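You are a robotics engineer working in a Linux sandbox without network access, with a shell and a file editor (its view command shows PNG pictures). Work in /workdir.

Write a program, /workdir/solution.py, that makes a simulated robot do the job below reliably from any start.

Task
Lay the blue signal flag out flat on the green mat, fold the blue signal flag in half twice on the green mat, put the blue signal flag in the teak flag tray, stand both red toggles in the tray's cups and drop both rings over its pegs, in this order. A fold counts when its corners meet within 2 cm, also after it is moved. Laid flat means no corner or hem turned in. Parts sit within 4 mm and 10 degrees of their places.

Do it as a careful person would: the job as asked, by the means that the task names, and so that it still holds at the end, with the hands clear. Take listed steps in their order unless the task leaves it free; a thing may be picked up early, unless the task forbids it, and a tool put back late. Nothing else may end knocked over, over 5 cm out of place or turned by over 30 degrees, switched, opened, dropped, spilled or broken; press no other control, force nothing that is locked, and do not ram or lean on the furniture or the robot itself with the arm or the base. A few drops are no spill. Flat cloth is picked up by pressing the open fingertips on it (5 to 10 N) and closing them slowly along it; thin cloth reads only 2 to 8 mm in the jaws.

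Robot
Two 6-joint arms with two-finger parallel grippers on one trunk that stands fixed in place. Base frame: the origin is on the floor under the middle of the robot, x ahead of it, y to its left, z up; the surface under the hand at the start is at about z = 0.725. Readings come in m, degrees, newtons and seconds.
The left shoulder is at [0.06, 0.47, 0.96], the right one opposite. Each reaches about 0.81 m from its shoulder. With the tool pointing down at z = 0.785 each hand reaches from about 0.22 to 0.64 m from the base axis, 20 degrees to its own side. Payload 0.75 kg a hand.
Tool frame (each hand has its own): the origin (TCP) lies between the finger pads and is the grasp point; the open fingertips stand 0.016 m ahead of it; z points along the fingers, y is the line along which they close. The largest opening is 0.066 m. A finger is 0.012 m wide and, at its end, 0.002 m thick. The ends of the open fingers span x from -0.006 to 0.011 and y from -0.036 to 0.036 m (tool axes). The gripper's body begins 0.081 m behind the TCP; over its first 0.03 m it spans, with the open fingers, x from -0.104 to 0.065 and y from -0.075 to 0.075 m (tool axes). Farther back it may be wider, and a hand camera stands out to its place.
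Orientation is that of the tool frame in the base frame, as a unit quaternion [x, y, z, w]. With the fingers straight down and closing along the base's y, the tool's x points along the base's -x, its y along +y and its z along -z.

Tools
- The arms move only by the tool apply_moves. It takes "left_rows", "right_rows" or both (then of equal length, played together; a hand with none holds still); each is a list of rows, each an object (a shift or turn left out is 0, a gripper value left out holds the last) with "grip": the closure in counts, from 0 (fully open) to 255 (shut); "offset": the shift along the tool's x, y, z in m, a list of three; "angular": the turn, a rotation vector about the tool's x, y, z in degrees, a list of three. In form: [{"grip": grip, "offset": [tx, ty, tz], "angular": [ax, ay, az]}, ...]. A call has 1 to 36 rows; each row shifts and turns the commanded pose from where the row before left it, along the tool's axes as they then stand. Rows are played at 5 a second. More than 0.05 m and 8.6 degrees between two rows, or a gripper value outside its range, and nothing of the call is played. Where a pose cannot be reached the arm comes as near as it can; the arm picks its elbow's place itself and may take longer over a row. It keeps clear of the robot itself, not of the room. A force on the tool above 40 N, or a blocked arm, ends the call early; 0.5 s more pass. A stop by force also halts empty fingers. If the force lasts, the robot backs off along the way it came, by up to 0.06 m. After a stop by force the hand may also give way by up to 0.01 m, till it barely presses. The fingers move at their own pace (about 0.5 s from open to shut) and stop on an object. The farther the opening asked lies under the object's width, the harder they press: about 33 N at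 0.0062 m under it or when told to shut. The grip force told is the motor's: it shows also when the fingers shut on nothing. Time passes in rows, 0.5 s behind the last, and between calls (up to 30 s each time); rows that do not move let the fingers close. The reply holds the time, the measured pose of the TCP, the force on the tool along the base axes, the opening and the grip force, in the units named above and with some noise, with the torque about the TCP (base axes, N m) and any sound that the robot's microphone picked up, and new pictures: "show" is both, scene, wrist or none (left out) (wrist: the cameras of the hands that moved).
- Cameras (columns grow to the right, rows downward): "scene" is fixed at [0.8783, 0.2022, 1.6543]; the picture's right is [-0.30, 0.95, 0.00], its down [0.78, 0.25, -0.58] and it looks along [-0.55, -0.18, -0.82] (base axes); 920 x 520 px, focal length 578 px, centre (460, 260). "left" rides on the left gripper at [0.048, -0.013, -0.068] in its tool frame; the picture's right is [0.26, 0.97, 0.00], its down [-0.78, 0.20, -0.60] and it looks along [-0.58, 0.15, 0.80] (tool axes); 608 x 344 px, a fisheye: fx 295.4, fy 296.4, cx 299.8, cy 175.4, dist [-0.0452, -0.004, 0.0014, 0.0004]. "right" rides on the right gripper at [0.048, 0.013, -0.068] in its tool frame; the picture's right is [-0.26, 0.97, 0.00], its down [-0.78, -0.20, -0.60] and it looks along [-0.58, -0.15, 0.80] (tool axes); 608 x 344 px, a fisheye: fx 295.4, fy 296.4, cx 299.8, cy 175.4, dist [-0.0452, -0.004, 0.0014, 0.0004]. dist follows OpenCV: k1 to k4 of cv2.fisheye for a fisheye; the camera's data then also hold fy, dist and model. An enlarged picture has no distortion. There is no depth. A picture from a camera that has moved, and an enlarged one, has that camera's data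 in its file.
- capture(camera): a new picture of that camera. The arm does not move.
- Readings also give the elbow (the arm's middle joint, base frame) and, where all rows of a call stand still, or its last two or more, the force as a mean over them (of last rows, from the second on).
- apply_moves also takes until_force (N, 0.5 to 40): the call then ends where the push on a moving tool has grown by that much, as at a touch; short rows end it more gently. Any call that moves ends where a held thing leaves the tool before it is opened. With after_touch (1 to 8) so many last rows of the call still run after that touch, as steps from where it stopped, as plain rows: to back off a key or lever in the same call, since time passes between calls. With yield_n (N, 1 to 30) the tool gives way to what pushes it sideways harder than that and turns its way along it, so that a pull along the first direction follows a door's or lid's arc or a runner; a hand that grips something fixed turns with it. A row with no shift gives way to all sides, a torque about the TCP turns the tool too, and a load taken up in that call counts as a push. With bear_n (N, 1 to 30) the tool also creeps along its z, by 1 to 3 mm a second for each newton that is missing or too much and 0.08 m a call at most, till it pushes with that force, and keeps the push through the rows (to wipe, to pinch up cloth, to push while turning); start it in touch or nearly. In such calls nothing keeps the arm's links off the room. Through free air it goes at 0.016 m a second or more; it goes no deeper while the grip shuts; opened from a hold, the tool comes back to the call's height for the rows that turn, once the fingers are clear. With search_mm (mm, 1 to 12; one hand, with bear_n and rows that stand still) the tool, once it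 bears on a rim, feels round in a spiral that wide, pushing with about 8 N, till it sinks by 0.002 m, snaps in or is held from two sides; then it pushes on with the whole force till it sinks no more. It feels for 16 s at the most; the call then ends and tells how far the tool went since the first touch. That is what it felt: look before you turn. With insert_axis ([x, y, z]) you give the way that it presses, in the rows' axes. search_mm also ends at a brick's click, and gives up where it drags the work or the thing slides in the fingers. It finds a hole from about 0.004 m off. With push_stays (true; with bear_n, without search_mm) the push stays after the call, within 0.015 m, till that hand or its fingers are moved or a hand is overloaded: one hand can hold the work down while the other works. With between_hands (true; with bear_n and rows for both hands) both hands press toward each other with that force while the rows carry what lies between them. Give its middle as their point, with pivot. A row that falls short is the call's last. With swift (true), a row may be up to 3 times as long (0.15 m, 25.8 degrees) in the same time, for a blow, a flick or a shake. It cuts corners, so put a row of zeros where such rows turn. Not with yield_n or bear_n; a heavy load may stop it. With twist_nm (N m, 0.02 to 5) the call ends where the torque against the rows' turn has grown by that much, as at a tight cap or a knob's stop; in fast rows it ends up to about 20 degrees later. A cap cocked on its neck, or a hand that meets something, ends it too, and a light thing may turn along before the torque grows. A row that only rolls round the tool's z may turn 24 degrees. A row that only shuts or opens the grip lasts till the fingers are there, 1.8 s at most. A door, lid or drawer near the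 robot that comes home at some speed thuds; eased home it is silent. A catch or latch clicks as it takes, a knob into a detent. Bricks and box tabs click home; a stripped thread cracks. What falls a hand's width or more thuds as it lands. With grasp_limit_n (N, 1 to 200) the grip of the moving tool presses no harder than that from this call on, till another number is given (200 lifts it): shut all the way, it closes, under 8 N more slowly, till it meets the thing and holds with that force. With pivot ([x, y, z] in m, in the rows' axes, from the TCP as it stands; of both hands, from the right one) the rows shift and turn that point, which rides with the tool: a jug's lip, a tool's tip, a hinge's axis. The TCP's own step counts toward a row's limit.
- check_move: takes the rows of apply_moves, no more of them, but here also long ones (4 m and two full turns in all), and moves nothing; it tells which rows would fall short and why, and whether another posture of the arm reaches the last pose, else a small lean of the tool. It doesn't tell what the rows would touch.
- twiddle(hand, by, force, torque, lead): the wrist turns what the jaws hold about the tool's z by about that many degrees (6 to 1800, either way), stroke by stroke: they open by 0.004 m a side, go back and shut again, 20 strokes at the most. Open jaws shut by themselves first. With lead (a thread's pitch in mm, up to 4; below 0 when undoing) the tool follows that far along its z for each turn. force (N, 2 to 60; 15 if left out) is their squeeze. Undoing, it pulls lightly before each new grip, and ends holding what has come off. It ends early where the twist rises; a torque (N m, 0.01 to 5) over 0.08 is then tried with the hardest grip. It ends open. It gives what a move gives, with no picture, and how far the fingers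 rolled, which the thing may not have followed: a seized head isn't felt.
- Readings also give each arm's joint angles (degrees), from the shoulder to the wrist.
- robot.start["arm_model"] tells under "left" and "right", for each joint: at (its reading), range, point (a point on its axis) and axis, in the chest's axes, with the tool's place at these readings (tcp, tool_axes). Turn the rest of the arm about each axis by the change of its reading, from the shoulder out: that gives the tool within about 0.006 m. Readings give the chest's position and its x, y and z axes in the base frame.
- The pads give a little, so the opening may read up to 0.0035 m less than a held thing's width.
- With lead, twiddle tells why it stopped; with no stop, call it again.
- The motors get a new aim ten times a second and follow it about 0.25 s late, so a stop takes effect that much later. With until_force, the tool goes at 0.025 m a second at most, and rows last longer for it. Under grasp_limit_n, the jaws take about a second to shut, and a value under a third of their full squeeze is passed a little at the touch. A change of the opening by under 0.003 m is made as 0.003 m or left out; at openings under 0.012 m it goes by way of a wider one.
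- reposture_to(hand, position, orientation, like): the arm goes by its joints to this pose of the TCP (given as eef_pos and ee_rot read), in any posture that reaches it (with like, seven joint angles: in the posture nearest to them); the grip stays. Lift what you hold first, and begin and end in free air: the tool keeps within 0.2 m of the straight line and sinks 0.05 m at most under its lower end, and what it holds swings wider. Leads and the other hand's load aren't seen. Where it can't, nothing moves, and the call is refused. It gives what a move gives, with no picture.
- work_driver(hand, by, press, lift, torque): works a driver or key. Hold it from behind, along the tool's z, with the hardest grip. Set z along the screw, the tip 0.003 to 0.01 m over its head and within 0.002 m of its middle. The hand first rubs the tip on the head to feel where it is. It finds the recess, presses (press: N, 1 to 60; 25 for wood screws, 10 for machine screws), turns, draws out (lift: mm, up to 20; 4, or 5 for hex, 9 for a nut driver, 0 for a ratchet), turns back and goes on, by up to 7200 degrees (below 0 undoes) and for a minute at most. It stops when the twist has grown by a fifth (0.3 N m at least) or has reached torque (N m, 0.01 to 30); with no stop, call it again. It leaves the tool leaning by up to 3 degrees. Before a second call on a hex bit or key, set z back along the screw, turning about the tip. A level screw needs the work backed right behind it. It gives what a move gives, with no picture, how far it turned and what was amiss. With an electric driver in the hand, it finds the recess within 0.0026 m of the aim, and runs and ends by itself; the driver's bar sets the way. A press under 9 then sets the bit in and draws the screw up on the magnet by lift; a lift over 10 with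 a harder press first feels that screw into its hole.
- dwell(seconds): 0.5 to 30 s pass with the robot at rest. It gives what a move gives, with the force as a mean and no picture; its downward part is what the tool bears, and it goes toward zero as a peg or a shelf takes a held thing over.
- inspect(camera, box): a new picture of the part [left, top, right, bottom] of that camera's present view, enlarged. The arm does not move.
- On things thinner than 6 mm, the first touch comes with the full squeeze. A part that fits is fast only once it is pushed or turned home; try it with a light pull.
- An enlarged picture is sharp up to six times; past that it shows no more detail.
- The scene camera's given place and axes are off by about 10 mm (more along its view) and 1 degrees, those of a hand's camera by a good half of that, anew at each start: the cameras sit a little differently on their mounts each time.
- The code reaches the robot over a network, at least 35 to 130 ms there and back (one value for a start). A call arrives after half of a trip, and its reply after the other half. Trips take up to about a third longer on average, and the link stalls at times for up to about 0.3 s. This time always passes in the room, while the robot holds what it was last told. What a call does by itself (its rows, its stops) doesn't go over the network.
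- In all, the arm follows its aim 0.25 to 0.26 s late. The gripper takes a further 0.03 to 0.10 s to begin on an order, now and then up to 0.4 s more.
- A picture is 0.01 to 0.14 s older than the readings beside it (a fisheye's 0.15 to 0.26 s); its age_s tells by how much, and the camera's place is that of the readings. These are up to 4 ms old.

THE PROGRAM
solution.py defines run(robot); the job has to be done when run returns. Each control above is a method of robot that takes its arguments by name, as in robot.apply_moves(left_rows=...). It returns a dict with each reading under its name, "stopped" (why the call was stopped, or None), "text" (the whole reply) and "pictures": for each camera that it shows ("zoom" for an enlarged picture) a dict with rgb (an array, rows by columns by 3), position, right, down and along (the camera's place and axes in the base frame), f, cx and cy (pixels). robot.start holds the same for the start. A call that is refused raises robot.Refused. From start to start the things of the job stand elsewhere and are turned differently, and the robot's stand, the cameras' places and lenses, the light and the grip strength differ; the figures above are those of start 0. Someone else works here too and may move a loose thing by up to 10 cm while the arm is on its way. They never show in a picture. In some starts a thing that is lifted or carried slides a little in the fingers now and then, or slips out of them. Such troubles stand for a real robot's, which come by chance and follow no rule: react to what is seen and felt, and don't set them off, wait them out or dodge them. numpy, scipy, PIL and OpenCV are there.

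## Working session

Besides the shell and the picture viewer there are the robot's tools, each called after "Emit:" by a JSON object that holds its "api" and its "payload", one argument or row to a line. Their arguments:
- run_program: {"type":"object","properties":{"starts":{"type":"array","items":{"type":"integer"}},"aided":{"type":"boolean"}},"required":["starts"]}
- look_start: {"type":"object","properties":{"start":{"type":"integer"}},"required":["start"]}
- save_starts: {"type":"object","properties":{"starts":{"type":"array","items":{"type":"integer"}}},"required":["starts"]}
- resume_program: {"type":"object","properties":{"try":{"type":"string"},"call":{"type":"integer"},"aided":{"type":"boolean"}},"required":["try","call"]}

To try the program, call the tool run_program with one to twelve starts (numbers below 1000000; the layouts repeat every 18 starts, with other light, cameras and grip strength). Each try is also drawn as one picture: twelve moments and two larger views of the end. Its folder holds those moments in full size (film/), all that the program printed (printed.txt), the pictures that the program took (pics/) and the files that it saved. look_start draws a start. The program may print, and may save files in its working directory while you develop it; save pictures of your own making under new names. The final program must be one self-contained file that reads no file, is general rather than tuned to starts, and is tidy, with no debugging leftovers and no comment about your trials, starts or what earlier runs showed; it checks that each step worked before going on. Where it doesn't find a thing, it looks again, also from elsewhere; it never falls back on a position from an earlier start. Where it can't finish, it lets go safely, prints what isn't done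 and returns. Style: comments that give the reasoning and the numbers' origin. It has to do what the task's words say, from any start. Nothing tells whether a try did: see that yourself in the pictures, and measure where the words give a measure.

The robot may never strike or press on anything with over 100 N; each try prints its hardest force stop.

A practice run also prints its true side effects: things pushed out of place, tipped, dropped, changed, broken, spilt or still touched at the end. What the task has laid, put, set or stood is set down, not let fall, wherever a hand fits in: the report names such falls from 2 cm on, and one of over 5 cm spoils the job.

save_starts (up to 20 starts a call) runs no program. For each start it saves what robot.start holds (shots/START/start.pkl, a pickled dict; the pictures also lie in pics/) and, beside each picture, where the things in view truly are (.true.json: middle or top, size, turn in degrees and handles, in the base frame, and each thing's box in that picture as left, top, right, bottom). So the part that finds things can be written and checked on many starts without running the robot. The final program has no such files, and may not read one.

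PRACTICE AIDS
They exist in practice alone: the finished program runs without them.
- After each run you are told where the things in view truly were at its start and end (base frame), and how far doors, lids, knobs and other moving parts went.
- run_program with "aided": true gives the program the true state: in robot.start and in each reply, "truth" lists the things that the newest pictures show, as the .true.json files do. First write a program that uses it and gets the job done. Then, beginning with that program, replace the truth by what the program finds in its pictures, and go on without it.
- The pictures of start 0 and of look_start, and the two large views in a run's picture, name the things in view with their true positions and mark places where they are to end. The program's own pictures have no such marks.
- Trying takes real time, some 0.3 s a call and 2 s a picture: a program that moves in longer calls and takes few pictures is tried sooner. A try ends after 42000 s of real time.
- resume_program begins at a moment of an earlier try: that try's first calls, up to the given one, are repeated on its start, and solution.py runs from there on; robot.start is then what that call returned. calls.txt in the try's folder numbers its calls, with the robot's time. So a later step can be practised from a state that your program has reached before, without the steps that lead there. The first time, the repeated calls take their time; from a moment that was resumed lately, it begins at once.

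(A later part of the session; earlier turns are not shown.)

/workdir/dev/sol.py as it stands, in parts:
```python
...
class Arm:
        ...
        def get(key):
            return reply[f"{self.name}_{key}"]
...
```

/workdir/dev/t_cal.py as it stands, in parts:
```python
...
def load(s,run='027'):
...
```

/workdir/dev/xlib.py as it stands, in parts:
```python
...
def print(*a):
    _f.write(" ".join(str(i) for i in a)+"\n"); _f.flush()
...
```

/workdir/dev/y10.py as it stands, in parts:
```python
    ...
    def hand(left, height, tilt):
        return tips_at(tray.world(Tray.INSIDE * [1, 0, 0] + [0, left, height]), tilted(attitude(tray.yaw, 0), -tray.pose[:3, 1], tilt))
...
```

```bash
cd /workdir; cat src/45_flag_sight.py src/46_tray_sight.py src/50_tray.py
```

```text
# ---------------------------------------------------------------- seeing the flag

FLAG = np.array([0.300, 0.378])    # depth and width of the spread flag, measured
HOIST = 0.024                      # width of the white strip along its left hem
# The corners' order: near left, near right, far right, far left.
DIAGONALS = np.array([[-1, 1, 0], [-1, -1, 0], [1, -1, 0], [1, 1, 0]])


class Border:
    """Where the flag ends in a picture: points on the table, with outward normals.

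    White is much like the grey table, so it counts as flag only on a given mat.
    """

    def __init__(self, view, middle, half, step, mat=None):
        plan = Plan(view, middle, half, TABLE + 0.001, step)
        rgb = smooth(plan.rgb)
        cloth, green = is_blue(rgb), is_green(rgb)
        if mat is not None and green.any():
            white = ~green & (rgb.min(2) > 0.95 * np.median(rgb[green, 1]))
            cloth = closed(cloth | white & mat.covers(plan.points, 0.003), 3)
        cloth = sum(blobs(opened(cloth, 1), 3e-4 / step ** 2), np.zeros(cloth.shape))
        p, n = edges(smooth(255 * cloth, 1.5), 20)
        inside, outside = (sample(rgb, p + n * d / step) for d in (0.005, -0.005))
        # Where the black robot lies outside, it only hides the flag.
        free = is_green(outside) | (outside[:, 0] > 0.6 * inside[:, 2])
        self.points = plan.world(p[free]) * [1, 1, 0] + TABLE * UP
        self.normals = np.c_[-n[free], np.zeros(free.sum())]
        self.step = step

    def extreme(self, way):
        return self.points[np.argmax(self.points @ way)] if len(self.points) else None

    def hem(self, start, along, out, length, within):
        """The hem that runs about so from start, as (point, direction), or None."""
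        s, d = (self.points - start) @ along, (self.points - start) @ out
        keep = (self.normals @ out > 0.85) & (s > 0.005) & (s < length) & (np.abs(d) < within)
        s, d = s[keep], d[keep]
        if len(s) < 5:
            return None
        # Of all slopes up to 11 degrees, take the line that has most points within 1.5 mm.
        offsets = np.sort(d - np.linspace(-0.2, 0.2, 21)[:, None] * s)
        votes = np.array([np.searchsorted(o, o + 0.003) - np.arange(len(o)) for o in offsets])
        i, j = np.unravel_index(np.argmax(votes), votes.shape)
        on = np.abs(d - (i - 10) * 0.02 * s - offsets[i, j] - 0.0015) < 0.002
        if on.sum() * self.step < max(0.012, 0.2 * length):
            return None
        s, d = s[on], d[on]
        # A short piece tells little about the slope, which then stays as expected.
        slope = np.mean((s - s.mean()) * d) / (s.var() + 0.008 ** 2)
        return start + (d.mean() - slope * s.mean()) * out, unit(along + slope * out)


class Corner:
    """A corner of the flag, with the directions in which its side hem and cross hem leave it."""

    def __init__(self, point, along, inward):
        self.point, self.along, self.inward = at(point, TABLE), unit(along), unit(inward)

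    def spot(self, along, inward, height=0.0):
        return self.point + along * self.along + inward * self.inward + height * UP

    def seen(self, view, within=0.025, lengths=(0.1, 0.1)):
        """This corner as the picture shows it, where the lines of its hems cross; or None.

        A curled tip misleads, so the lines are better than the tip itself.
        """
        strip = HOIST if self.inward[1] < 0 else 0.0
        border = Border(view, self.spot(0.04, 0.04 + strip), 0.1, 0.0007)
        start = self.spot(0, strip)
        side = border.hem(start, self.along, -self.inward, lengths[0], within)
        cross = border.hem(start, self.inward, -self.along, lengths[1], within)
        if side is None or cross is None:
            return None
        steps = np.linalg.solve(np.c_[side[1], -cross[1]][:2], (cross[0] - side[0])[:2])
        return Corner(side[0] + steps[0] * side[1] - strip * cross[1], side[1], cross[1])

    def upper(self, view):
        """Where an upper layer's corner lies inside this one, as (along, inward), or None.

        The cut edge of a side hem shows as a hairline: pale on blue, and blue on white.
        """
        white = self.inward[1] < 0
        s, d = np.meshgrid(np.arange(-0.004, 0.06, 0.0002),
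                           np.arange(-0.004, HOIST - 0.006 if white else 0.022, 0.0002))
        points = self.spot(s[..., None], d[..., None], 0.003)
        rgb = smooth(sample(view.rgb, view.pixels(points)), 0.8)
        r, g, b = channels(rgb)
        tint = (b - r) / b if white else r / b
        ground = cv2.morphologyEx(tint, cv2.MORPH_OPEN, disc(4))
        if white:
            cloth = (ground < 0.15) & ~is_green(rgb) & (g > 0.5 * np.percentile(g, 90))
        else:
            cloth = (ground < 0.5) & (b > 0.5 * np.percentile(b, 90))
        hair = (tint - ground > 0.045) & ~grown(~closed(cloth, 3), 4)
        lines = [part & hair for part in blobs(grown(hair, 3))]
        lines = [line for line in lines if np.hypot(np.ptp(s[line]), np.ptp(d[line])) > 0.007]
        if not lines:
            return None
        line = np.any(lines, axis=0)
        end = line & (s < s[line].min() + 0.001)
        return np.array([s[end].min(), d[end].mean()])


def corners_from(points):
    """The four corners of a quadrilateral, given as points in the usual order."""
    return [Corner(points[i], points[3 - i] - points[i], points[i ^ 1] - points[i]) for i in range(4)]


def rough_flag(rig, mat):
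    """The flag's corners from the scene camera, as its farthest points along the diagonals."""
    border = Border(rig.look(rig.scene), (0.48, 0.0), np.array([0.29, 0.48]), 0.002, mat)
    if len(border.points) < 100:
        return None
    return corners_from([border.extreme(way) for way in DIAGONALS])
# ---------------------------------------------------------------- seeing rigid things

class Outline:
    """The rim of a mask in a picture, as points where its rays meet the table."""

    def __init__(self, view, mask, is_ground, depth=0.0):
        """Only those rims count behind which the mask goes on for the given depth."""
        p, n = edges(smooth(255 * mask, 1.2), 25)
        size = np.array(mask.shape[::-1])
        keep = np.all((p > 5) & (p < size - 6), axis=1) & is_ground(sample(smooth(view.rgb), p - 4 * n))
        points = view.on_level(p, TABLE)
        if depth:
            along = unit(view.on_level(p + n[:, ::-1] * [-1, 1], TABLE) - points)
            keep &= sample(mask * 1.0, view.pixels(points + depth * np.cross(UP, along))) > 0.5
        self.points = points[keep][::2, :2]
        self.eye = view.eye

    def misses(self, body):
        """How far each point lies outside the shadow that a convex body casts from the camera."""
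        shadow = self.eye + (body - self.eye) * ((TABLE - self.eye[2]) / (body[:, 2:] - self.eye[2]))
        hull = shadow[cv2.convexHull(shadow[:, :2].astype(np.float32), returnPoints=False)[:, 0], :2]
        normals = unit((np.roll(hull, -1, 0) - hull)[:, ::-1] * [1, -1])
        return (self.points @ normals.T - np.sum(hull * normals, 1)).max(1)


def fit_body(outlines, body, guess, scales):
    """The numbers for which body(numbers) fits the outlines, and the share of points that agree."""
    def misses(x):
        return np.concatenate([o.misses(body(x)) for o in outlines])
    x = np.array(guess, float)
    if len(misses(x)) < 15:
        return x, 0.0
    for scale in scales:
        x = least_squares(misses, x, loss="cauchy", f_scale=scale, x_scale="jac", max_nfev=25).x
    return x, np.mean(np.abs(misses(x)) < 2 * scales[-1])


def box_corners(low, high):
    return np.array(list(itertools.product(*zip(low, high))), float)


class Tray:
    """The tray's place: middle x, y and turn. Its axes are ahead (away from its ledge) and left.

    All its measures were taken from close pictures.
    """
    BODY = np.vstack([box_corners([-0.0925, -0.125, 0], [0.1425, 0.125, 0.032]),
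                      box_corners([-0.1425, -0.123, 0], [-0.0925, 0.123, 0.006])])
    FLOOR = 0.006                  # the top of its floor and of its ledge
    INSIDE = np.array([0.025, 0.0, FLOOR])
    HALF_INSIDE = np.array([0.1115, 0.119])
    CUPS = np.array([[-0.1155, 0.033, 0.022], [-0.1155, 0.093, 0.022]])
    PEGS = np.array([[-0.1155, -0.093, 0.030], [-0.1155, -0.033, 0.030]])

    def __init__(self, place):
        self.place = np.array(place, float)
        self.pose = frame(turn(UP * self.place[2]), at(self.place, TABLE))
        self.yaw = np.degrees(self.place[2])

    def world(self, points):
        return apply(self.pose, points)

    def seen(self, views):
        """The tray as these pictures show it near this place, or None."""
        def is_ground(rgb):
            return ~is_wood(rgb) & (is_green(rgb) | (rgb.min(-1) > 70))
        outlines = []
        for view in views:
            wood = opened(closed(is_wood(smooth(view.rgb)), 2), 2)
            # The table has a wooden rim too, but that is narrower than 35 mm.
            outline = Outline(view, wood, is_ground, 0.035)
            outline.points = outline.points[np.abs(outline.misses(self.world(self.BODY))) < 0.11]
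            outlines.append(outline)
        place, share = fit_body(outlines, lambda x: Tray(x).world(self.BODY), self.place,
                                (0.03, 0.008, 0.002))
        return Tray(place) if share > 0.45 else None


def wooden_things(view):
    """The plan points of each wooden thing on the table, the largest first."""
    plan = Plan(view, (0.47, 0.0), np.array([0.28, 0.6]), TABLE + 0.01, 0.003)
    wood = opened(closed(is_wood(smooth(plan.rgb)), 2), 6)
    return [plan.points[part] for part in blobs(wood, 600)]


def rough_tray(view):
    things = wooden_things(view)
    # The tray covers 0.07 m2, four times as much as the board.
    if not things or len(things[0]) * 0.003 ** 2 < 0.027:
        return None
    middle, _, angle = cv2.minAreaRect(things[0][:, :2].astype(np.float32))
    return Tray([*middle, np.radians(wrapped(angle, 90))]).seen([view])
# ---------------------------------------------------------------- moving the tray

def resting_place(arm):
    """Out of the other hand's way and out of the scene camera's view of the mat."""
    return tips_at([0.29, arm.side * 0.36, TABLE + 0.16], attitude(0, 0))


def lookout(arm, target, distance, yaw, lean=0.0):
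    """The pose from which the hand camera sees the target just clear of the fingertips."""
    sight = unit([-0.30, arm.side * 0.12, 0.95])
    for tilt in range(0, 40, 3):
        R = tilted(attitude(yaw, lean), -heading(arm.outward(target)), tilt)
        T = frame(R, target - R @ (sight * distance + [0.048, -arm.side * 0.013, -0.068]))
        if arm.stretch(T) < REACH - 0.02:
            break
    return T


class TrayKeeper:
    """Knows where the tray is, slides it aside for the work and brings it back afterwards."""

    def __init__(self, rig):
        self.rig, self.tray = rig, None
        self.moved = np.zeros(3)       # by the robot; what others do to it is theirs to answer for

    def find(self, closely=True):
        """Look for the tray afresh, and refine what the scene camera shows by the right hand's."""
        rig, arm = self.rig, self.rig.right
        scene = rig.look(rig.scene)
        tray = rough_tray(scene) or self.tray
        if tray is None or closely:
            places = [(0.4, -0.33), (0.4, -0.45)] if tray is None else [tray.world([-0.03, 0, 0])] * 2
            for place, yaw in zip(places, (0, 60)):
                view = rig.peer({arm: lookout(arm, at(place, TABLE), 0.3, yaw, -5)}, jaws={arm: JAW})[arm]
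                dbg('keep', rig, 'tray', view)
                guess = tray or rough_tray(view)
                found = guess and (guess.seen([scene, view]) or guess.seen([view]))
                if found:
                    break
            else:
                raise Trouble("the tray is not to be found")
            tray = found
        self.tray = tray
        dbg('tray', rig, tray)
        return tray

    def slide(self, change):
        """Take the tray by its right wall and change its place (x, y, turn) by so much."""
        rig, arm = self.rig, self.rig.right
        for _ in range(3):
            before = self.tray
            grasps = [tips_at(tray.world([0.02, -0.122, 0.016]), attitude(tray.yaw))
                      for tray in (before, Tray(before.place + change))]
            rig.travel({arm: shifted(grasps[0], UP * 0.03)}, jaws={arm: 0.03})
            rig.move({arm: grasps[0]}, 0.06)
            rig.hold([arm], 3, jaws={arm: 0})
            dbg('arm', rig, 'wall', arm)
            # The wall is 6 mm thick.
            if arm.width > 0.002:
                rig.move({arm: grasps[1]}, 0.07)
            dbg('arm', rig, 'slid', arm)
            rig.hold([arm], 2, jaws={arm: 0.024})
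            self.tray = Tray(before.place + change)
            done = self.find().place - before.place
            self.moved, change = self.moved + done, change - done
            if np.linalg.norm(change[:2]) < 0.018 and abs(change[2]) < np.radians(12):
                return
        raise Trouble("the tray does not slide as it should")

    def make_room(self, near, right):
        """Clear the flag's place, given by its near and right hems, and the way to the pegs."""
        corners = self.tray.world(Tray.BODY)
        rim = np.linspace(corners[:, None], corners[None], 12).reshape(-1, 3)
        # Beside the near corners the tilted right hand needs 75 mm, elsewhere 30 mm do.
        gaps = np.where(rim[:, 0] < near + 0.13, 0.075, 0.03)
        aside = min(0.0, np.min(right - gaps - rim[:, 1]))
        # Over a peg the hand camera has to stay 25 mm clear of the robot's platform.
        sockets = self.tray.world(np.vstack([Tray.CUPS, Tray.PEGS]))
        ahead = max(0.0, PLATFORM[0] + 0.088 - sockets[:, 0].min())
        if np.hypot(ahead, aside) > 0.008:
            self.slide(np.array([ahead, aside - 0.005 * (aside < 0), 0.0]))

    def put_back(self):
        if np.linalg.norm(self.moved[:2]) > 0.025 or abs(self.moved[2]) > np.radians(15):
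            self.find()
            self.slide(-self.moved)
```

```bash
cd /workdir; cat src/30_calib.py; cat dev/build.py; cat dev/carve.py | head -30; cat dev/dry6.py
```

```text
# ---------------------------------------------------------------- calibration on the mat

# The corner of each open fingertip that is nearest to the hand camera, in tool axes.
TIP_CORNERS = np.array([[0.0085, -0.0334, TIP], [0.0085, 0.0334, TIP]])


class Mat:
    """The mat's rectangle: middle x, y and turn. Its axes are ahead and to the left."""

    def __init__(self, x, y, yaw):
        self.place = np.array([x, y, yaw], float)

    @property
    def pose(self):
        return frame(turn(UP * self.place[2]), at(self.place, TABLE))

    @property
    def corners(self):
        signs = np.array([[-1, -1], [1, -1], [1, 1], [-1, 1]])
        return apply(self.pose, np.c_[signs * MAT / 2, np.zeros(4)])

    def covers(self, points, margin=0.0):
        return np.all(np.abs(apply(inverse(self.pose), points)[..., :2]) < MAT / 2 - margin, axis=-1)


def find_mat(view):
    """The mat as the smallest rectangle round its green, or None."""
    plan = Plan(view, (0.5, 0.0), np.array([0.35, 0.6]), TABLE, 0.003)
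    rgb = smooth(plan.rgb)
    parts = blobs(closed(opened(is_green(rgb), 1) | is_blue(rgb), 3))
    if not parts:
        return None
    green = plan.points[parts[0] & is_green(rgb)][:, :2].astype(np.float32)
    if len(green) < 1000:
        return None
    middle, size, angle = cv2.minAreaRect(green)
    if np.abs(np.sort(size) - MAT).max() > 0.06:
        return None
    return Mat(*middle, np.radians(wrapped(angle + (90 if size[0] > size[1] else 0), 180)))


class MatEdges:
    """The points of one picture where green borders on the grey table."""

    def __init__(self, view):
        self.view = view
        rgb = smooth(view.rgb)
        p, n = edges(rgb[..., 0] + rgb[..., 2], 5)
        inside, outside = sample(rgb, p - 3.5 * n) + 1, sample(rgb, p + 3.5 * n) + 1
        # The table is 1.44 times as bright as the mat in green, and a further 1.23 and
        # 1.19 times in red and blue, whatever the camera's colour cast.
        gain = outside / inside
        gain[:, ::2] /= gain[:, 1:2]
        keep = np.all(np.abs(gain - [1.24, 1.46, 1.19]) < [0.11, 0.22, 0.08], axis=1)
        self.p, self.n, self.table = p[keep][::3], n[keep][::3], outside[keep][::3]
        self.rays = view.own_rays(self.p)
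        self.side = np.full(len(self.p), -1)

    def angles(self, corners):
        """The angle by which each point's ray misses each side of the mat."""
        a = apply(inverse(self.view.pose), corners)
        return self.rays @ unit(np.cross(a, np.roll(a, -1, 0))).T

    def match(self, corners, tolerance):
        """Give each point the side of the mat that it runs along, if it is near enough."""
        here, out, along = (self.view.on_level(self.p + d, TABLE)
                            for d in (0, self.n, self.n[:, ::-1] * [-1, 1]))
        sides = np.roll(corners, -1, 0) - corners
        reach = (here @ sides.T - np.sum(corners * sides, 1)) / np.sum(sides ** 2, 1)
        fits = ((np.abs(unit(along - here) @ unit(sides).T) > 0.93) & (np.abs(reach - 0.5) < 0.6)
                & ((out - here) @ np.cross(sides, UP).T > 0))
        miss = np.where(fits, np.abs(self.angles(corners)), np.inf)
        self.side = np.where(miss.min(1, initial=np.inf) < tolerance, miss.argmin(1), -1)

    def misses(self, corners):
        used = self.side >= 0
        return self.angles(corners)[used, self.side[used]] * 300       # in pixels of a hand camera


def fit_line(points):
    """A line through 2-D points as (normal, offset)."""
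    middle = points.mean(0)
    normal = np.linalg.svd(points - middle, full_matrices=False)[2][1]
    return normal, normal @ middle


def find_fingertips(views):
    """Pixels of the two fingertip corners, and the mask of the open fingers.

    Over pictures from several poses only the fingers stay black throughout.
    """
    value = smooth(np.max([v.rgb for v in views], axis=0).max(2), 0.8)
    dark, light = np.percentile(value, 15), np.percentile(value[:100, 200:400], 10)
    black = value < (dark + light) / 2
    rim, normal = edges(value, 8)
    rim = rim[sample(value, rim - 3 * normal) < (dark + light) / 2]
    tips = []
    # The fingers reach in from both sides; their corners are the extremes up and inward.
    for inward, columns in ((1, slice(120, 300)), (-1, slice(300, 490))):
        window = np.zeros_like(black)
        window[:, columns] = opened(black, 1)[:, columns]
        fingers = blobs(window, 2000)
        if not fingers:
            return None, black
        p = np.argwhere(fingers[0])[:, ::-1]
        way = unit([0.6 * inward, -1])
        corner = p[np.argmax(p @ way)]
        off = rim - corner
        near = np.abs(np.linalg.norm(off, axis=1) - 9) < 5
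        flank = off @ [way[1], -way[0]] > 0
        if min(np.sum(near & flank), np.sum(near & ~flank)) < 5:
            return None, black
        normals, offsets = zip(fit_line(rim[near & flank]), fit_line(rim[near & ~flank]))
        tips.append(np.linalg.solve(normals, offsets))
    return np.array(tips), black


def adjust(rig, mat, seen, fingertips):
    """Fit the mat's place, the joint offsets and the camera mounts to all that was seen."""
    # Each unknown with how far it is expected to be off (m and radians); the
    # figures for joints and mounts follow the robot's data sheet.
    hand_mount = [0.012] * 3 + [0.006] * 3
    unknowns = [(mat, "place", [1.0] * 3), (rig.scene, "mount", [0.02] * 3 + [0.012] * 3)]
    for arm in rig.arms:
        unknowns += [(arm, "offsets", [0.015] * 3 + [0.04] * 3), (arm, "mount", hand_mount)]
    spread = np.concatenate([s for _, _, s in unknowns])
    guess = np.r_[mat.place, np.zeros(len(spread) - 3)]

    def misses(x):
        rest = x * spread + guess
        for owner, name, s in unknowns:
            setattr(owner, name, rest[:len(s)])
            rest = rest[len(s):]
        corners, out = mat.corners, [x]
        for e in seen:
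            e.view.place()
            # Play in the joints moves a whole picture, so its points count as a few only.
            out.append(e.misses(corners) * 0.5)
        for view, tool, pixels in fingertips:
            camera = inverse(tool) @ view.told @ nudge(view.owner.mount)
            ahead = unit(apply(inverse(camera), TIP_CORNERS))
            out.append(np.tile((ahead - view.own_rays(pixels)).ravel() * 300, 4))
        return np.concatenate(out)

    x = (np.concatenate([getattr(o, n) for o, n, _ in unknowns]) - guess) / spread
    for tolerance in (0.16, 0.06, 0.02, 0.008):
        misses(x)
        for e in seen:
            e.match(mat.corners, tolerance)
        x = least_squares(misses, x, loss="soft_l1", x_scale="jac", max_nfev=12).x
    misses(x)


# Poses from which the left hand looks at the mat (the right one mirrors them):
# x, y from the mat's middle line, z, yaw, lean, roll. They differ in every joint,
# so that each joint's offset shows, and they span the places where the hand works.
CALIBRATION_POSES = [
    (0.32, 0.17, 1.00, -10, -15, 0),
    (0.29, 0.16, 0.85, 20, -5, -15),
    (0.30, 0.20, 0.84, -40, 20, 5),
    (0.42, 0.18, 0.85, -125, 0, 0),
    (0.42, 0.21, 0.96, -95, -10, -10),
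    (0.45, 0.36, 0.90, -115, 5, 15),
    (0.30, 0.38, 0.85, -65, 10, -10),
]


def calibrate(rig):
    """Find the mat, and with it the true poses of both hands and of all cameras."""
    scene = View(rig.robot.start["pictures"]["scene"], rig.scene)
    mat = find_mat(scene)
    seen, fingertips = [MatEdges(scene)], []
    for x, y, z, yaw, lean, roll in CALIBRATION_POSES:
        # Where the mat lies on the other arm's side, a hand does not follow it all the way.
        poses = {arm: frame(attitude(arm.side * yaw, lean, arm.side * roll),
                            [x, arm.side * (y + max(arm.side * mat.place[1], -0.03)), z]) for arm in rig.arms}
        reply = rig.move(poses, 0.23, rest=2, show="wrist")
        seen += [MatEdges(View(reply["pictures"][arm.name], arm, arm.joints)) for arm in rig.arms]
    for arm in rig.arms:
        views = [e.view for e in seen if e.view.owner is arm]
        pixels, arm.fingers = find_fingertips(views)
        fingertips.append((views[-1], arm.told, pixels))
    adjust(rig, mat, seen, fingertips)
    for camera in [rig.scene] + rig.arms:
        table = np.vstack([e.table[e.side >= 0] for e in seen if e.view.owner is camera])
        camera.balance = np.median(table[:, 1:2] / table, axis=0)
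    return mat
"""build.py [experiment.py ...]: solution.py = src/*.py (+ dev helpers + experiment); without arguments dbg() lines are dropped"""
import sys,glob,re
s='\n\n'.join(open(f).read() for f in sorted(glob.glob('/workdir/src/*.py')))
clean=re.sub(r'(?m)^ *dbg\(.*\n','',s)
open('/workdir/dev/sol.py','w').write(clean)
if len(sys.argv)>1: s+='\n\n'+open('/workdir/dev/devtools.py').read()+'\n\n'+'\n\n'.join(open(f).read() for f in sys.argv[1:])
else: s=clean
open('/workdir/solution.py','w').write(s)
compile(s,'solution.py','exec')
import pickle,sys,numpy as np,cv2
sys.path.insert(0,'/workdir/dev'); from sol import *
def mk(d):
    v=View.__new__(View); v.rgb=d['rgb'].astype(np.float32); v.focal=d['focal']; v.centre=d['centre']; v.dist=d['dist']; v.pose=d['pose']; v.eye=v.pose[:3,3]; return v
if __name__=='__main__':
    g=np.stack(np.meshgrid(np.arange(-.14,.09,.002),np.arange(-.1,.1,.002),np.arange(-.24,.03,.002),indexing='ij'),-1)
    bad=np.zeros(g.shape[:3],int)
    for s in (0,108,18):
        out,parts=pickle.load(open(f'/workdir/runs/008_start{s}/hand.pkl','rb'))
        for d,T in out:
            v=mk(d); rgb=smooth(v.rgb); mx=rgb.max(2); mn=rgb.min(2)
            fg=(mx<110)&(mx-mn<0.22*mx+6)
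            fg=grown(closed(fg,2),1)
            p=v.pixels(apply(T,g)); ins=v.shows(apply(T,g))
            p=np.clip(p.round().astype(int),0,np.array(fg.shape[::-1])-1)
            bad+=ins&~fg[p[...,1],p[...,0]]
    H=bad<=1
    np.save('/workdir/dev/hull.npy',g[H])
    ims=[]
    for ax,(a,b) in ((1,(0,2)),(0,(1,2)),(2,(0,1))):
        im=np.clip(H.sum(ax)*8+H.any(ax)*60,0,255).astype(np.uint8).T
        im=cv2.cvtColor(cv2.resize(im,None,fx=5,fy=5,interpolation=0),cv2.COLOR_GRAY2BGR)
        o=g[0,0,0]
        for t in np.arange(-.24,.1,.02):
            u=int((t-o[a])/.002*5); w=int((t-o[b])/.002*5)
            cv2.line(im,(u,0),(u,2000),(0,90,0)); cv2.line(im,(0,w),(2000,w),(0,90,0))
            cv2.putText(im,str(round(t*1000)),(u,10),0,.35,(0,255,255)); cv2.putText(im,str(round(t*1000)),(0,w),0,.35,(0,255,255))
        ims.append(np.pad(im,((0,680-im.shape[0]),(0,0),(0,0))))
    cv2.imwrite('/workdir/dev/m.png',np.hstack(ims))
import sys,os; st=int(sys.argv[1]); d=f'/tmp/fake_start{st}'; os.makedirs(d,exist_ok=True); os.chdir(d); sys.path[:0]=['/workdir','/workdir/dev']
import solution as S, numpy as np
from fake import Fake
f=Fake(st); f.S=S; f.arms={h:S.Arm(h,f.start) for h in('left','right')}
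for a in f.arms.values(): a.felt=0
f.start['stopped']=f.r['stopped']=None
S.STIFFNESS=S.STIFFNESS*1e4; S.STICTION=S.STICTION*1e-3; S.bear=lambda *a:None
y=float(sys.argv[2]); C=[np.array([[0.45,y+0.189,0.725],[0.45,y-0.189,0.725],[0.442,y-0.189,0.725],[0.442,y+0.189,0.725]])]
S.true_corners=lambda rig:C[0]
S.lay_flat=lambda *a:S.corners_from([S.at([0.42+w[0]*0.15,y+w[1]*0.189],0.725) for w in S.DIAGONALS])
class K:
    def __init__(s,r): s.tray=S.Tray([0.4,-0.43,0.2])
    def find(s): pass
    def make_room(s,*a): pass
S.TrayKeeper=K; f1=S.fold1; f2=S.fold2
def fold1(*a):
    try: f1(*a)
    except S.Trouble: pass
S.fold1=fold1
def fold2(*a):
    c=f2(*a)
    C[0]=np.array([[0.46,(c[1] if c is not None else y-0.13)+0.16,0.725]]*4)
    return c
S.fold2=fold2
S.Arm.width=property(lambda s:0.002,lambda s,v:None)
S.run(f); print(open('log.txt').read())
```

View /workdir/start0/pics/000_scene.png

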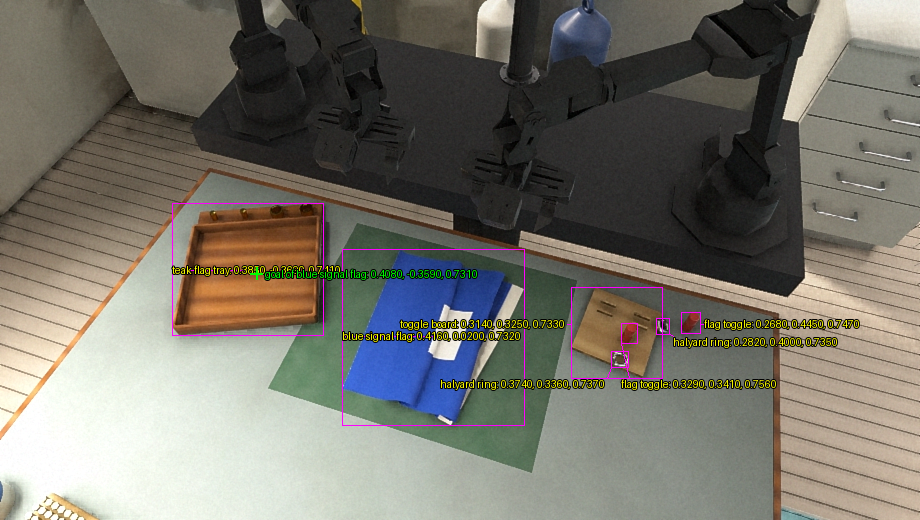

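```bash
cd /workdir; python3 - <<'E'
import json
T=json.load(open('shots/1/pics/000_scene.true.json'))['things']
for t in T:
    if t['name'] in('flag toggle','halyard ring','toggle board','teak flag tray'): print(t)
for s in range(18):
    T=json.load(open(f'shots/{s}/pics/000_scene.true.json'))['things']
    o=[]
    for t in T:
        if t['name'] in('flag toggle','halyard ring','toggle board'):
            c=t.get('centre',t.get('top')); o.append(f"{t['name'].split()[1][0]}({c[0]*1000:.0f},{c[1]*1000:.0f},{c[2]*1000-725:.0f})"+(f"y{t.get('yaw',0):.0f}" if t['name']!='halyard ring' else '')+(f"T{t['tilt']:.0f}" if t.get('tilt') else ''))
    print(s,*o)
E
ls runs | tail -5; ls /tmp/scene*.pkl | wc -l
```

```text
{'name': 'teak flag tray', 'centre': [0.487, -0.371, 0.741], 'size': [0.25, 0.285, 0.032], 'yaw': -96.0, 'tilt': 0, 'foot_top_z': [0.725, 0.757], 'box': [231, 334, 508, 520]}
{'name': 'flag toggle', 'centre': [0.302, 0.32, 0.734], 'size': [0.018, 0.018, 0.045], 'yaw': 84.0, 'tilt': 90, 'foot_top_z': [0.721, 0.746], 'box': [579, 180, 601, 196]}
{'name': 'halyard ring', 'centre': [0.382, 0.382, 0.728], 'size': [0.03, 0.03, 0.007], 'yaw': -20.0, 'tilt': 0, 'foot_top_z': [0.725, 0.732], 'box': [633, 191, 649, 200]}
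{'name': 'flag toggle', 'centre': [0.498, 0.3, 0.734], 'size': [0.018, 0.018, 0.045], 'yaw': -92.0, 'tilt': 90, 'foot_top_z': [0.723, 0.744], 'box': [655, 225, 681, 245]}
{'name': 'halyard ring', 'centre': [0.351, 0.215, 0.737], 'size': [0.03, 0.03, 0.007], 'yaw': 100.0, 'tilt': 0, 'foot_top_z': [0.734, 0.741], 'box': [568, 212, 584, 223]}
{'name': 'toggle board', 'centre': [0.394, 0.277, 0.733], 'size': [0.13, 0.14, 0.016], 'yaw': -94.0, 'tilt': 0, 'foot_top_z': [0.725, 0.741], 'box': [563, 190, 665, 250]}
0 t(268,445,22)y27 r(282,400,10)T32 t(329,341,31)y-42 r(374,336,12) b(314,325,8)y-98
1 t(302,320,9)y84T90 r(382,382,3) t(498,300,9)y-92T90 r(351,215,12) b(394,277,8)y-94
2 t(272,475,22)y-56 r(261,421,3) t(381,326,31)y-105 r(289,363,12) b(350,385,8)y-90
3 t(297,310,9)y-86T90 r(353,386,3) t(429,309,31)y125 r(327,241,12) b(389,270,8)y-91
4 t(364,338,31)y-177 r(373,386,3) t(330,276,31)y63 r(310,213,12) b(345,278,8)y-84
5 t(276,396,22)y141 r(334,378,3) t(368,281,31)y175 r(416,356,9)T26 b(350,285,8)y-90
6 t(255,336,9)y96T90 r(384,367,3) t(446,286,9)y96T90 r(390,223,12) b(350,285,8)y-90
7 t(323,516,22)y-12 r(268,481,3) t(355,326,31)y142 r(403,383,12) b(352,358,8)y-88
8 t(340,346,31)y-167 r(254,368,3) t(360,224,31)y-50 r(286,218,10)T31 b(350,285,8)y-90
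9 t(254,485,22)y-100 r(353,441,12) t(252,315,9)y90T90 r(341,323,12) b(343,381,8)y-84
10 t(379,378,22)y138 r(304,405,3) t(424,211,31)y82 r(333,211,19) b(354,251,8)y-73
11 t(313,499,22)y-75 r(260,478,3) t(401,323,31)y74 r(280,316,9)T27 b(351,381,8)y-91
12 t(259,498,22)y37 r(362,527,3) t(326,372,31)y173 r(320,439,12) b(350,435,8)y-90
13 t(373,409,22)y166 r(310,328,12) t(427,256,31)y-130 r(422,305,12) b(370,270,8)y-95
14 t(437,360,22)y-60 r(351,316,3) t(305,219,9)y82T90 r(390,246,16)T18 b(400,235,8)y-90
15 t(372,427,9)y-155T90 r(298,356,9)T29 t(401,374,9)y162T90 r(425,238,10)T32 b(350,285,8)y-90
16 t(323,539,22)y119 r(299,465,17)T23 t(326,340,9)y2T90 r(318,403,19) b(350,435,8)y-90
17 t(313,401,22)y142 r(371,386,3) t(406,215,31)y-60 r(361,285,12) b(348,259,8)y-79
039_start223
039_start224
039_start228
039_start230
039_start232
18
```

```bash
cd /workdir; python3 - <<'E'
import pickle,cv2,numpy as np
ims=[]
for s in (0,108,18):
    out,parts=pickle.load(open(f'runs/008_start{s}/hand.pkl','rb'))
    print(s,[(t,d['rgb'].shape) for t,d in parts])
    for t,d in parts:
        if s!=18 and t in('Lz','Rz','L','R'): ims.append(cv2.resize(np.clip(d['rgb'],0,255).astype(np.uint8)[...,::-1],(456,258)))
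while len(ims)%3: ims.append(ims[0]*0)
cv2.imwrite('dev/m.png',np.vstack([np.hstack(ims[i:i+3]) for i in range(0,min(len(ims),15),3)]))
E
```

```text
0 [('R', (344, 608, 3)), ('Rz', (608, 608, 3)), ('L', (344, 608, 3)), ('Lz', (608, 608, 3)), ('R', (344, 608, 3)), ('Rz', (608, 608, 3)), ('L', (344, 608, 3)), ('Lz', (608, 608, 3)), ('R', (344, 608, 3)), ('Rz', (608, 608, 3)), ('L', (344, 608, 3)), ('Lz', (608, 608, 3)), ('R', (344, 608, 3)), ('L', (344, 608, 3)), ('Lz', (608, 608, 3)), ('R', (344, 608, 3)), ('L', (344, 608, 3)), ('Lz', (608, 608, 3))]
108 [('R', (344, 608, 3)), ('L', (344, 608, 3)), ('Lz', (608, 608, 3)), ('R', (344, 608, 3)), ('L', (344, 608, 3)), ('Lz', (608, 608, 3)), ('R', (344, 608, 3)), ('Rz', (608, 608, 3)), ('L', (344, 608, 3)), ('Lz', (608, 608, 3)), ('R', (344, 608, 3)), ('L', (344, 608, 3)), ('Lz', (608, 608, 3)), ('R', (344, 608, 3)), ('L', (344, 608, 3)), ('Lz', (608, 608, 3))]
18 [('R', (344, 608, 3)), ('Rz', (608, 608, 3)), ('L', (344, 608, 3)), ('Lz', (608, 608, 3)), ('R', (344, 608, 3)), ('Rz', (608, 608, 3)), ('L', (344, 608, 3)), ('Lz', (608, 608, 3)), ('R', (344, 608, 3)), ('Rz', (608, 608, 3)), ('L', (344, 608, 3)), ('Lz', (608, 608, 3)), ('R', (344, 608, 3)), ('L', (344, 608, 3)), ('Lz', (608, 608, 3)), ('R', (344, 608, 3)), ('L', (344, 608, 3)), ('Lz', (608, 608, 3))]
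```

View /workdir/dev/m.png

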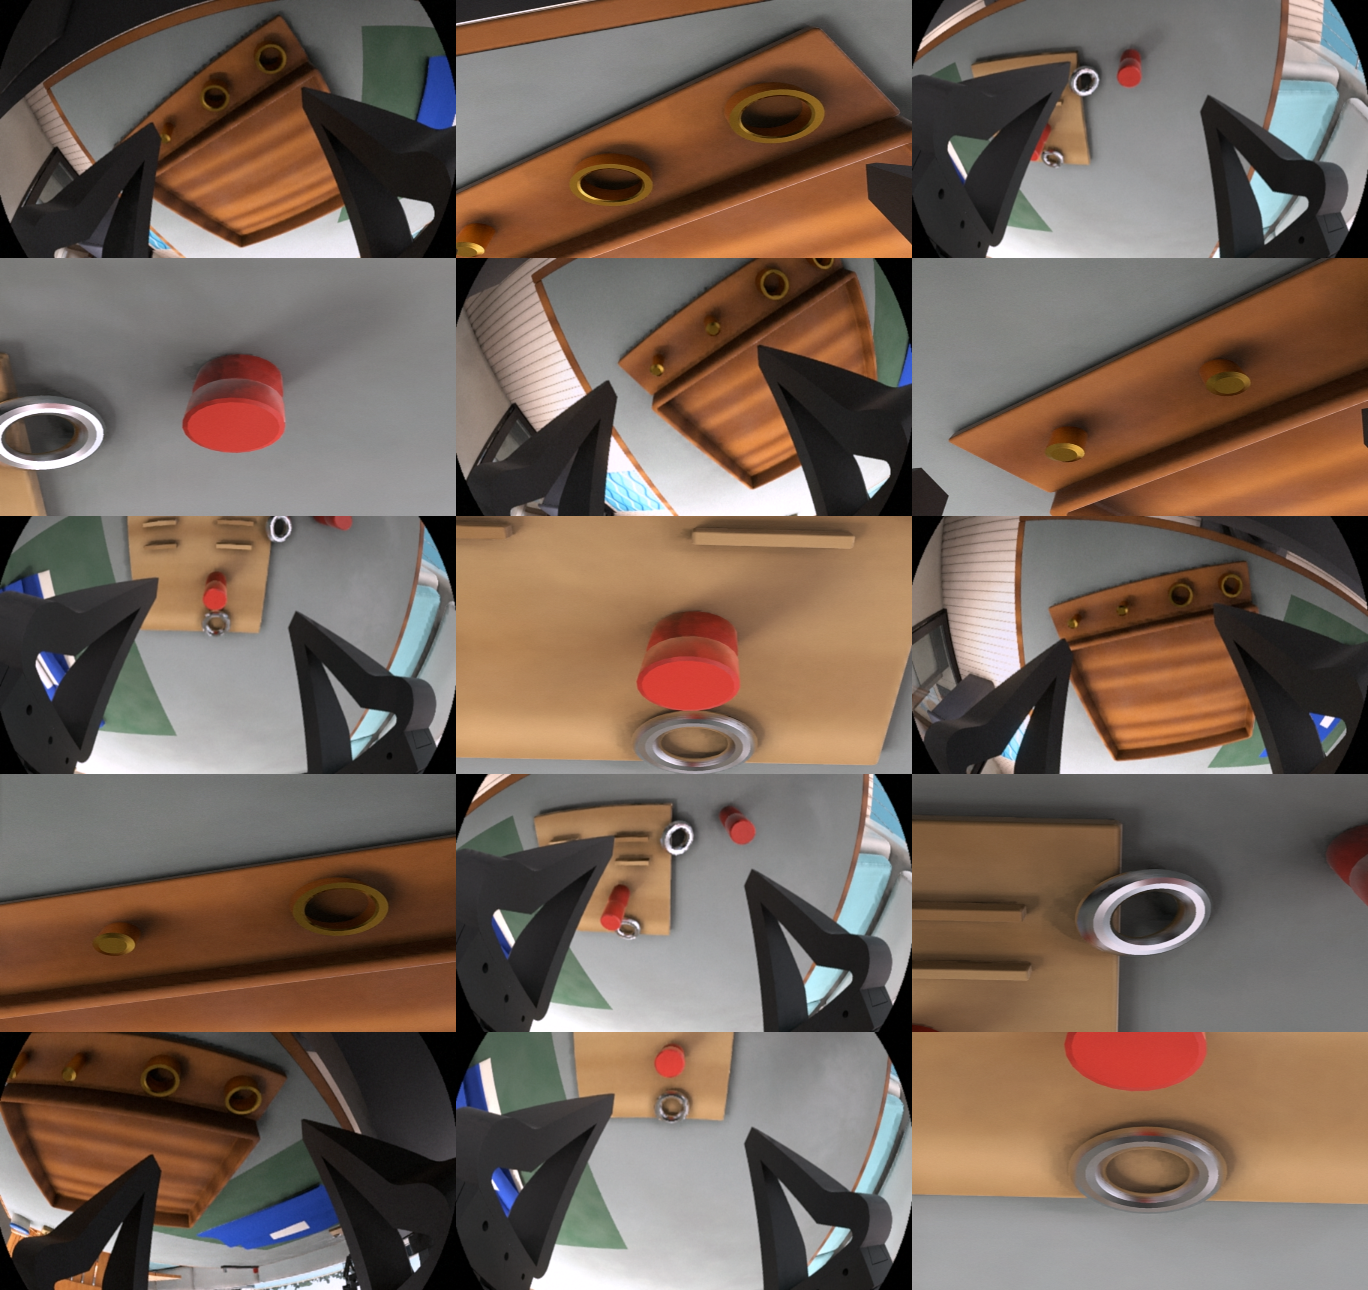

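```bash
cd /workdir; python3 - <<'E'
import pickle,cv2,numpy as np
ims=[]
for s,ids in ((0,(3,7,14,17)),(108,(2,5))):
    out,parts=pickle.load(open(f'runs/008_start{s}/hand.pkl','rb'))
    for i in ids:
        t,d=parts[i]; ims.append(cv2.resize(np.clip(d['rgb'],0,255).astype(np.uint8)[...,::-1],(456,456)))
        print(s,i,t,d['focal'],d['centre'],d['pose'][:3,3].round(3),d['pose'][:3,2].round(2))
cv2.imwrite('dev/m.png',np.vstack([np.hstack(ims[i:i+3]) for i in range(0,6,3)]))
E
ls runs/008_start0; cat dev/mont.py
```

```text
0 3 Lz [1205.4 1205.4] [353.  698.9] [0.208 0.46  0.919] [ 0.61 -0.06 -0.79]
0 7 Lz [1238.5 1238.5] [366.  667.4] [0.266 0.355 0.93 ] [ 0.59 -0.05 -0.8 ]
0 14 Lz [1261.3 1261.3] [366.5 656.1] [0.31  0.352 0.91 ] [ 0.59 -0.06 -0.81]
0 17 Lz [1215.5 1215.5] [333.9 691.2] [0.206 0.458 0.92 ] [ 0.6  -0.07 -0.79]
108 2 Lz [1041.7 1041.7] [367.2 647.6] [0.216 0.459 0.897] [ 0.61 -0.05 -0.79]
108 5 Lz [1045.8 1045.8] [339.4 661.9] [0.28  0.35  0.909] [ 0.6  -0.04 -0.8 ]
cal.pkl
calls.txt
film.png
hand.pkl
log.txt
printed.txt
s01_R.jpg
s02_Rz.jpg
s03_L.jpg
s04_Lz.jpg
s05_R.jpg
s06_Rz.jpg
s07_L.jpg
s08_Lz.jpg
s09_R.jpg
s10_Rz.jpg
s11_L.jpg
s12_Lz.jpg
s13_R.jpg
s14_L.jpg
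s15_Lz.jpg
s16_R.jpg
s17_L.jpg
s18_Lz.jpg
s19_hand.jpg
s20_hand.jpg
s21_hand.jpg
s22_hand.jpg
s23_hand.jpg
s24_hand.jpg
s25_hand.jpg
s26_hand.jpg
s27_hand.jpg
s28_hand.jpg
s29_hand.jpg
s30_hand.jpg
solution.py
import sys, cv2, numpy as np
def mont(ims, cols=2, w=None, out='/workdir/dev/m.png', labels=None):
    ims=[cv2.imread(i) if isinstance(i,str) else i for i in ims]
    w=w or max(i.shape[1] for i in ims)
    ims=[cv2.resize(i,(w,int(i.shape[0]*w/i.shape[1])),interpolation=cv2.INTER_AREA if w<i.shape[1] else cv2.INTER_CUBIC) for i in ims]
    if labels:
        for i,l in zip(ims,labels): cv2.putText(i,str(l),(4,16),0,0.5,(0,0,0),3); cv2.putText(i,str(l),(4,16),0,0.5,(0,255,255),1)
    rows=[]
    for k in range(0,len(ims),cols):
        r=ims[k:k+cols]; h=max(i.shape[0] for i in r)
        r=[np.pad(i,((0,h-i.shape[0]),(0,0),(0,0))) for i in r]
        r+= [np.zeros_like(r[0])]*(cols-len(r))
        rows.append(np.hstack(r))
    cv2.imwrite(out,np.vstack(rows))
if __name__=='__main__':
    import os
    mont(sys.argv[3:],int(sys.argv[1]),int(sys.argv[2]),labels=[os.path.basename(a)[:-4] for a in sys.argv[3:]])
```

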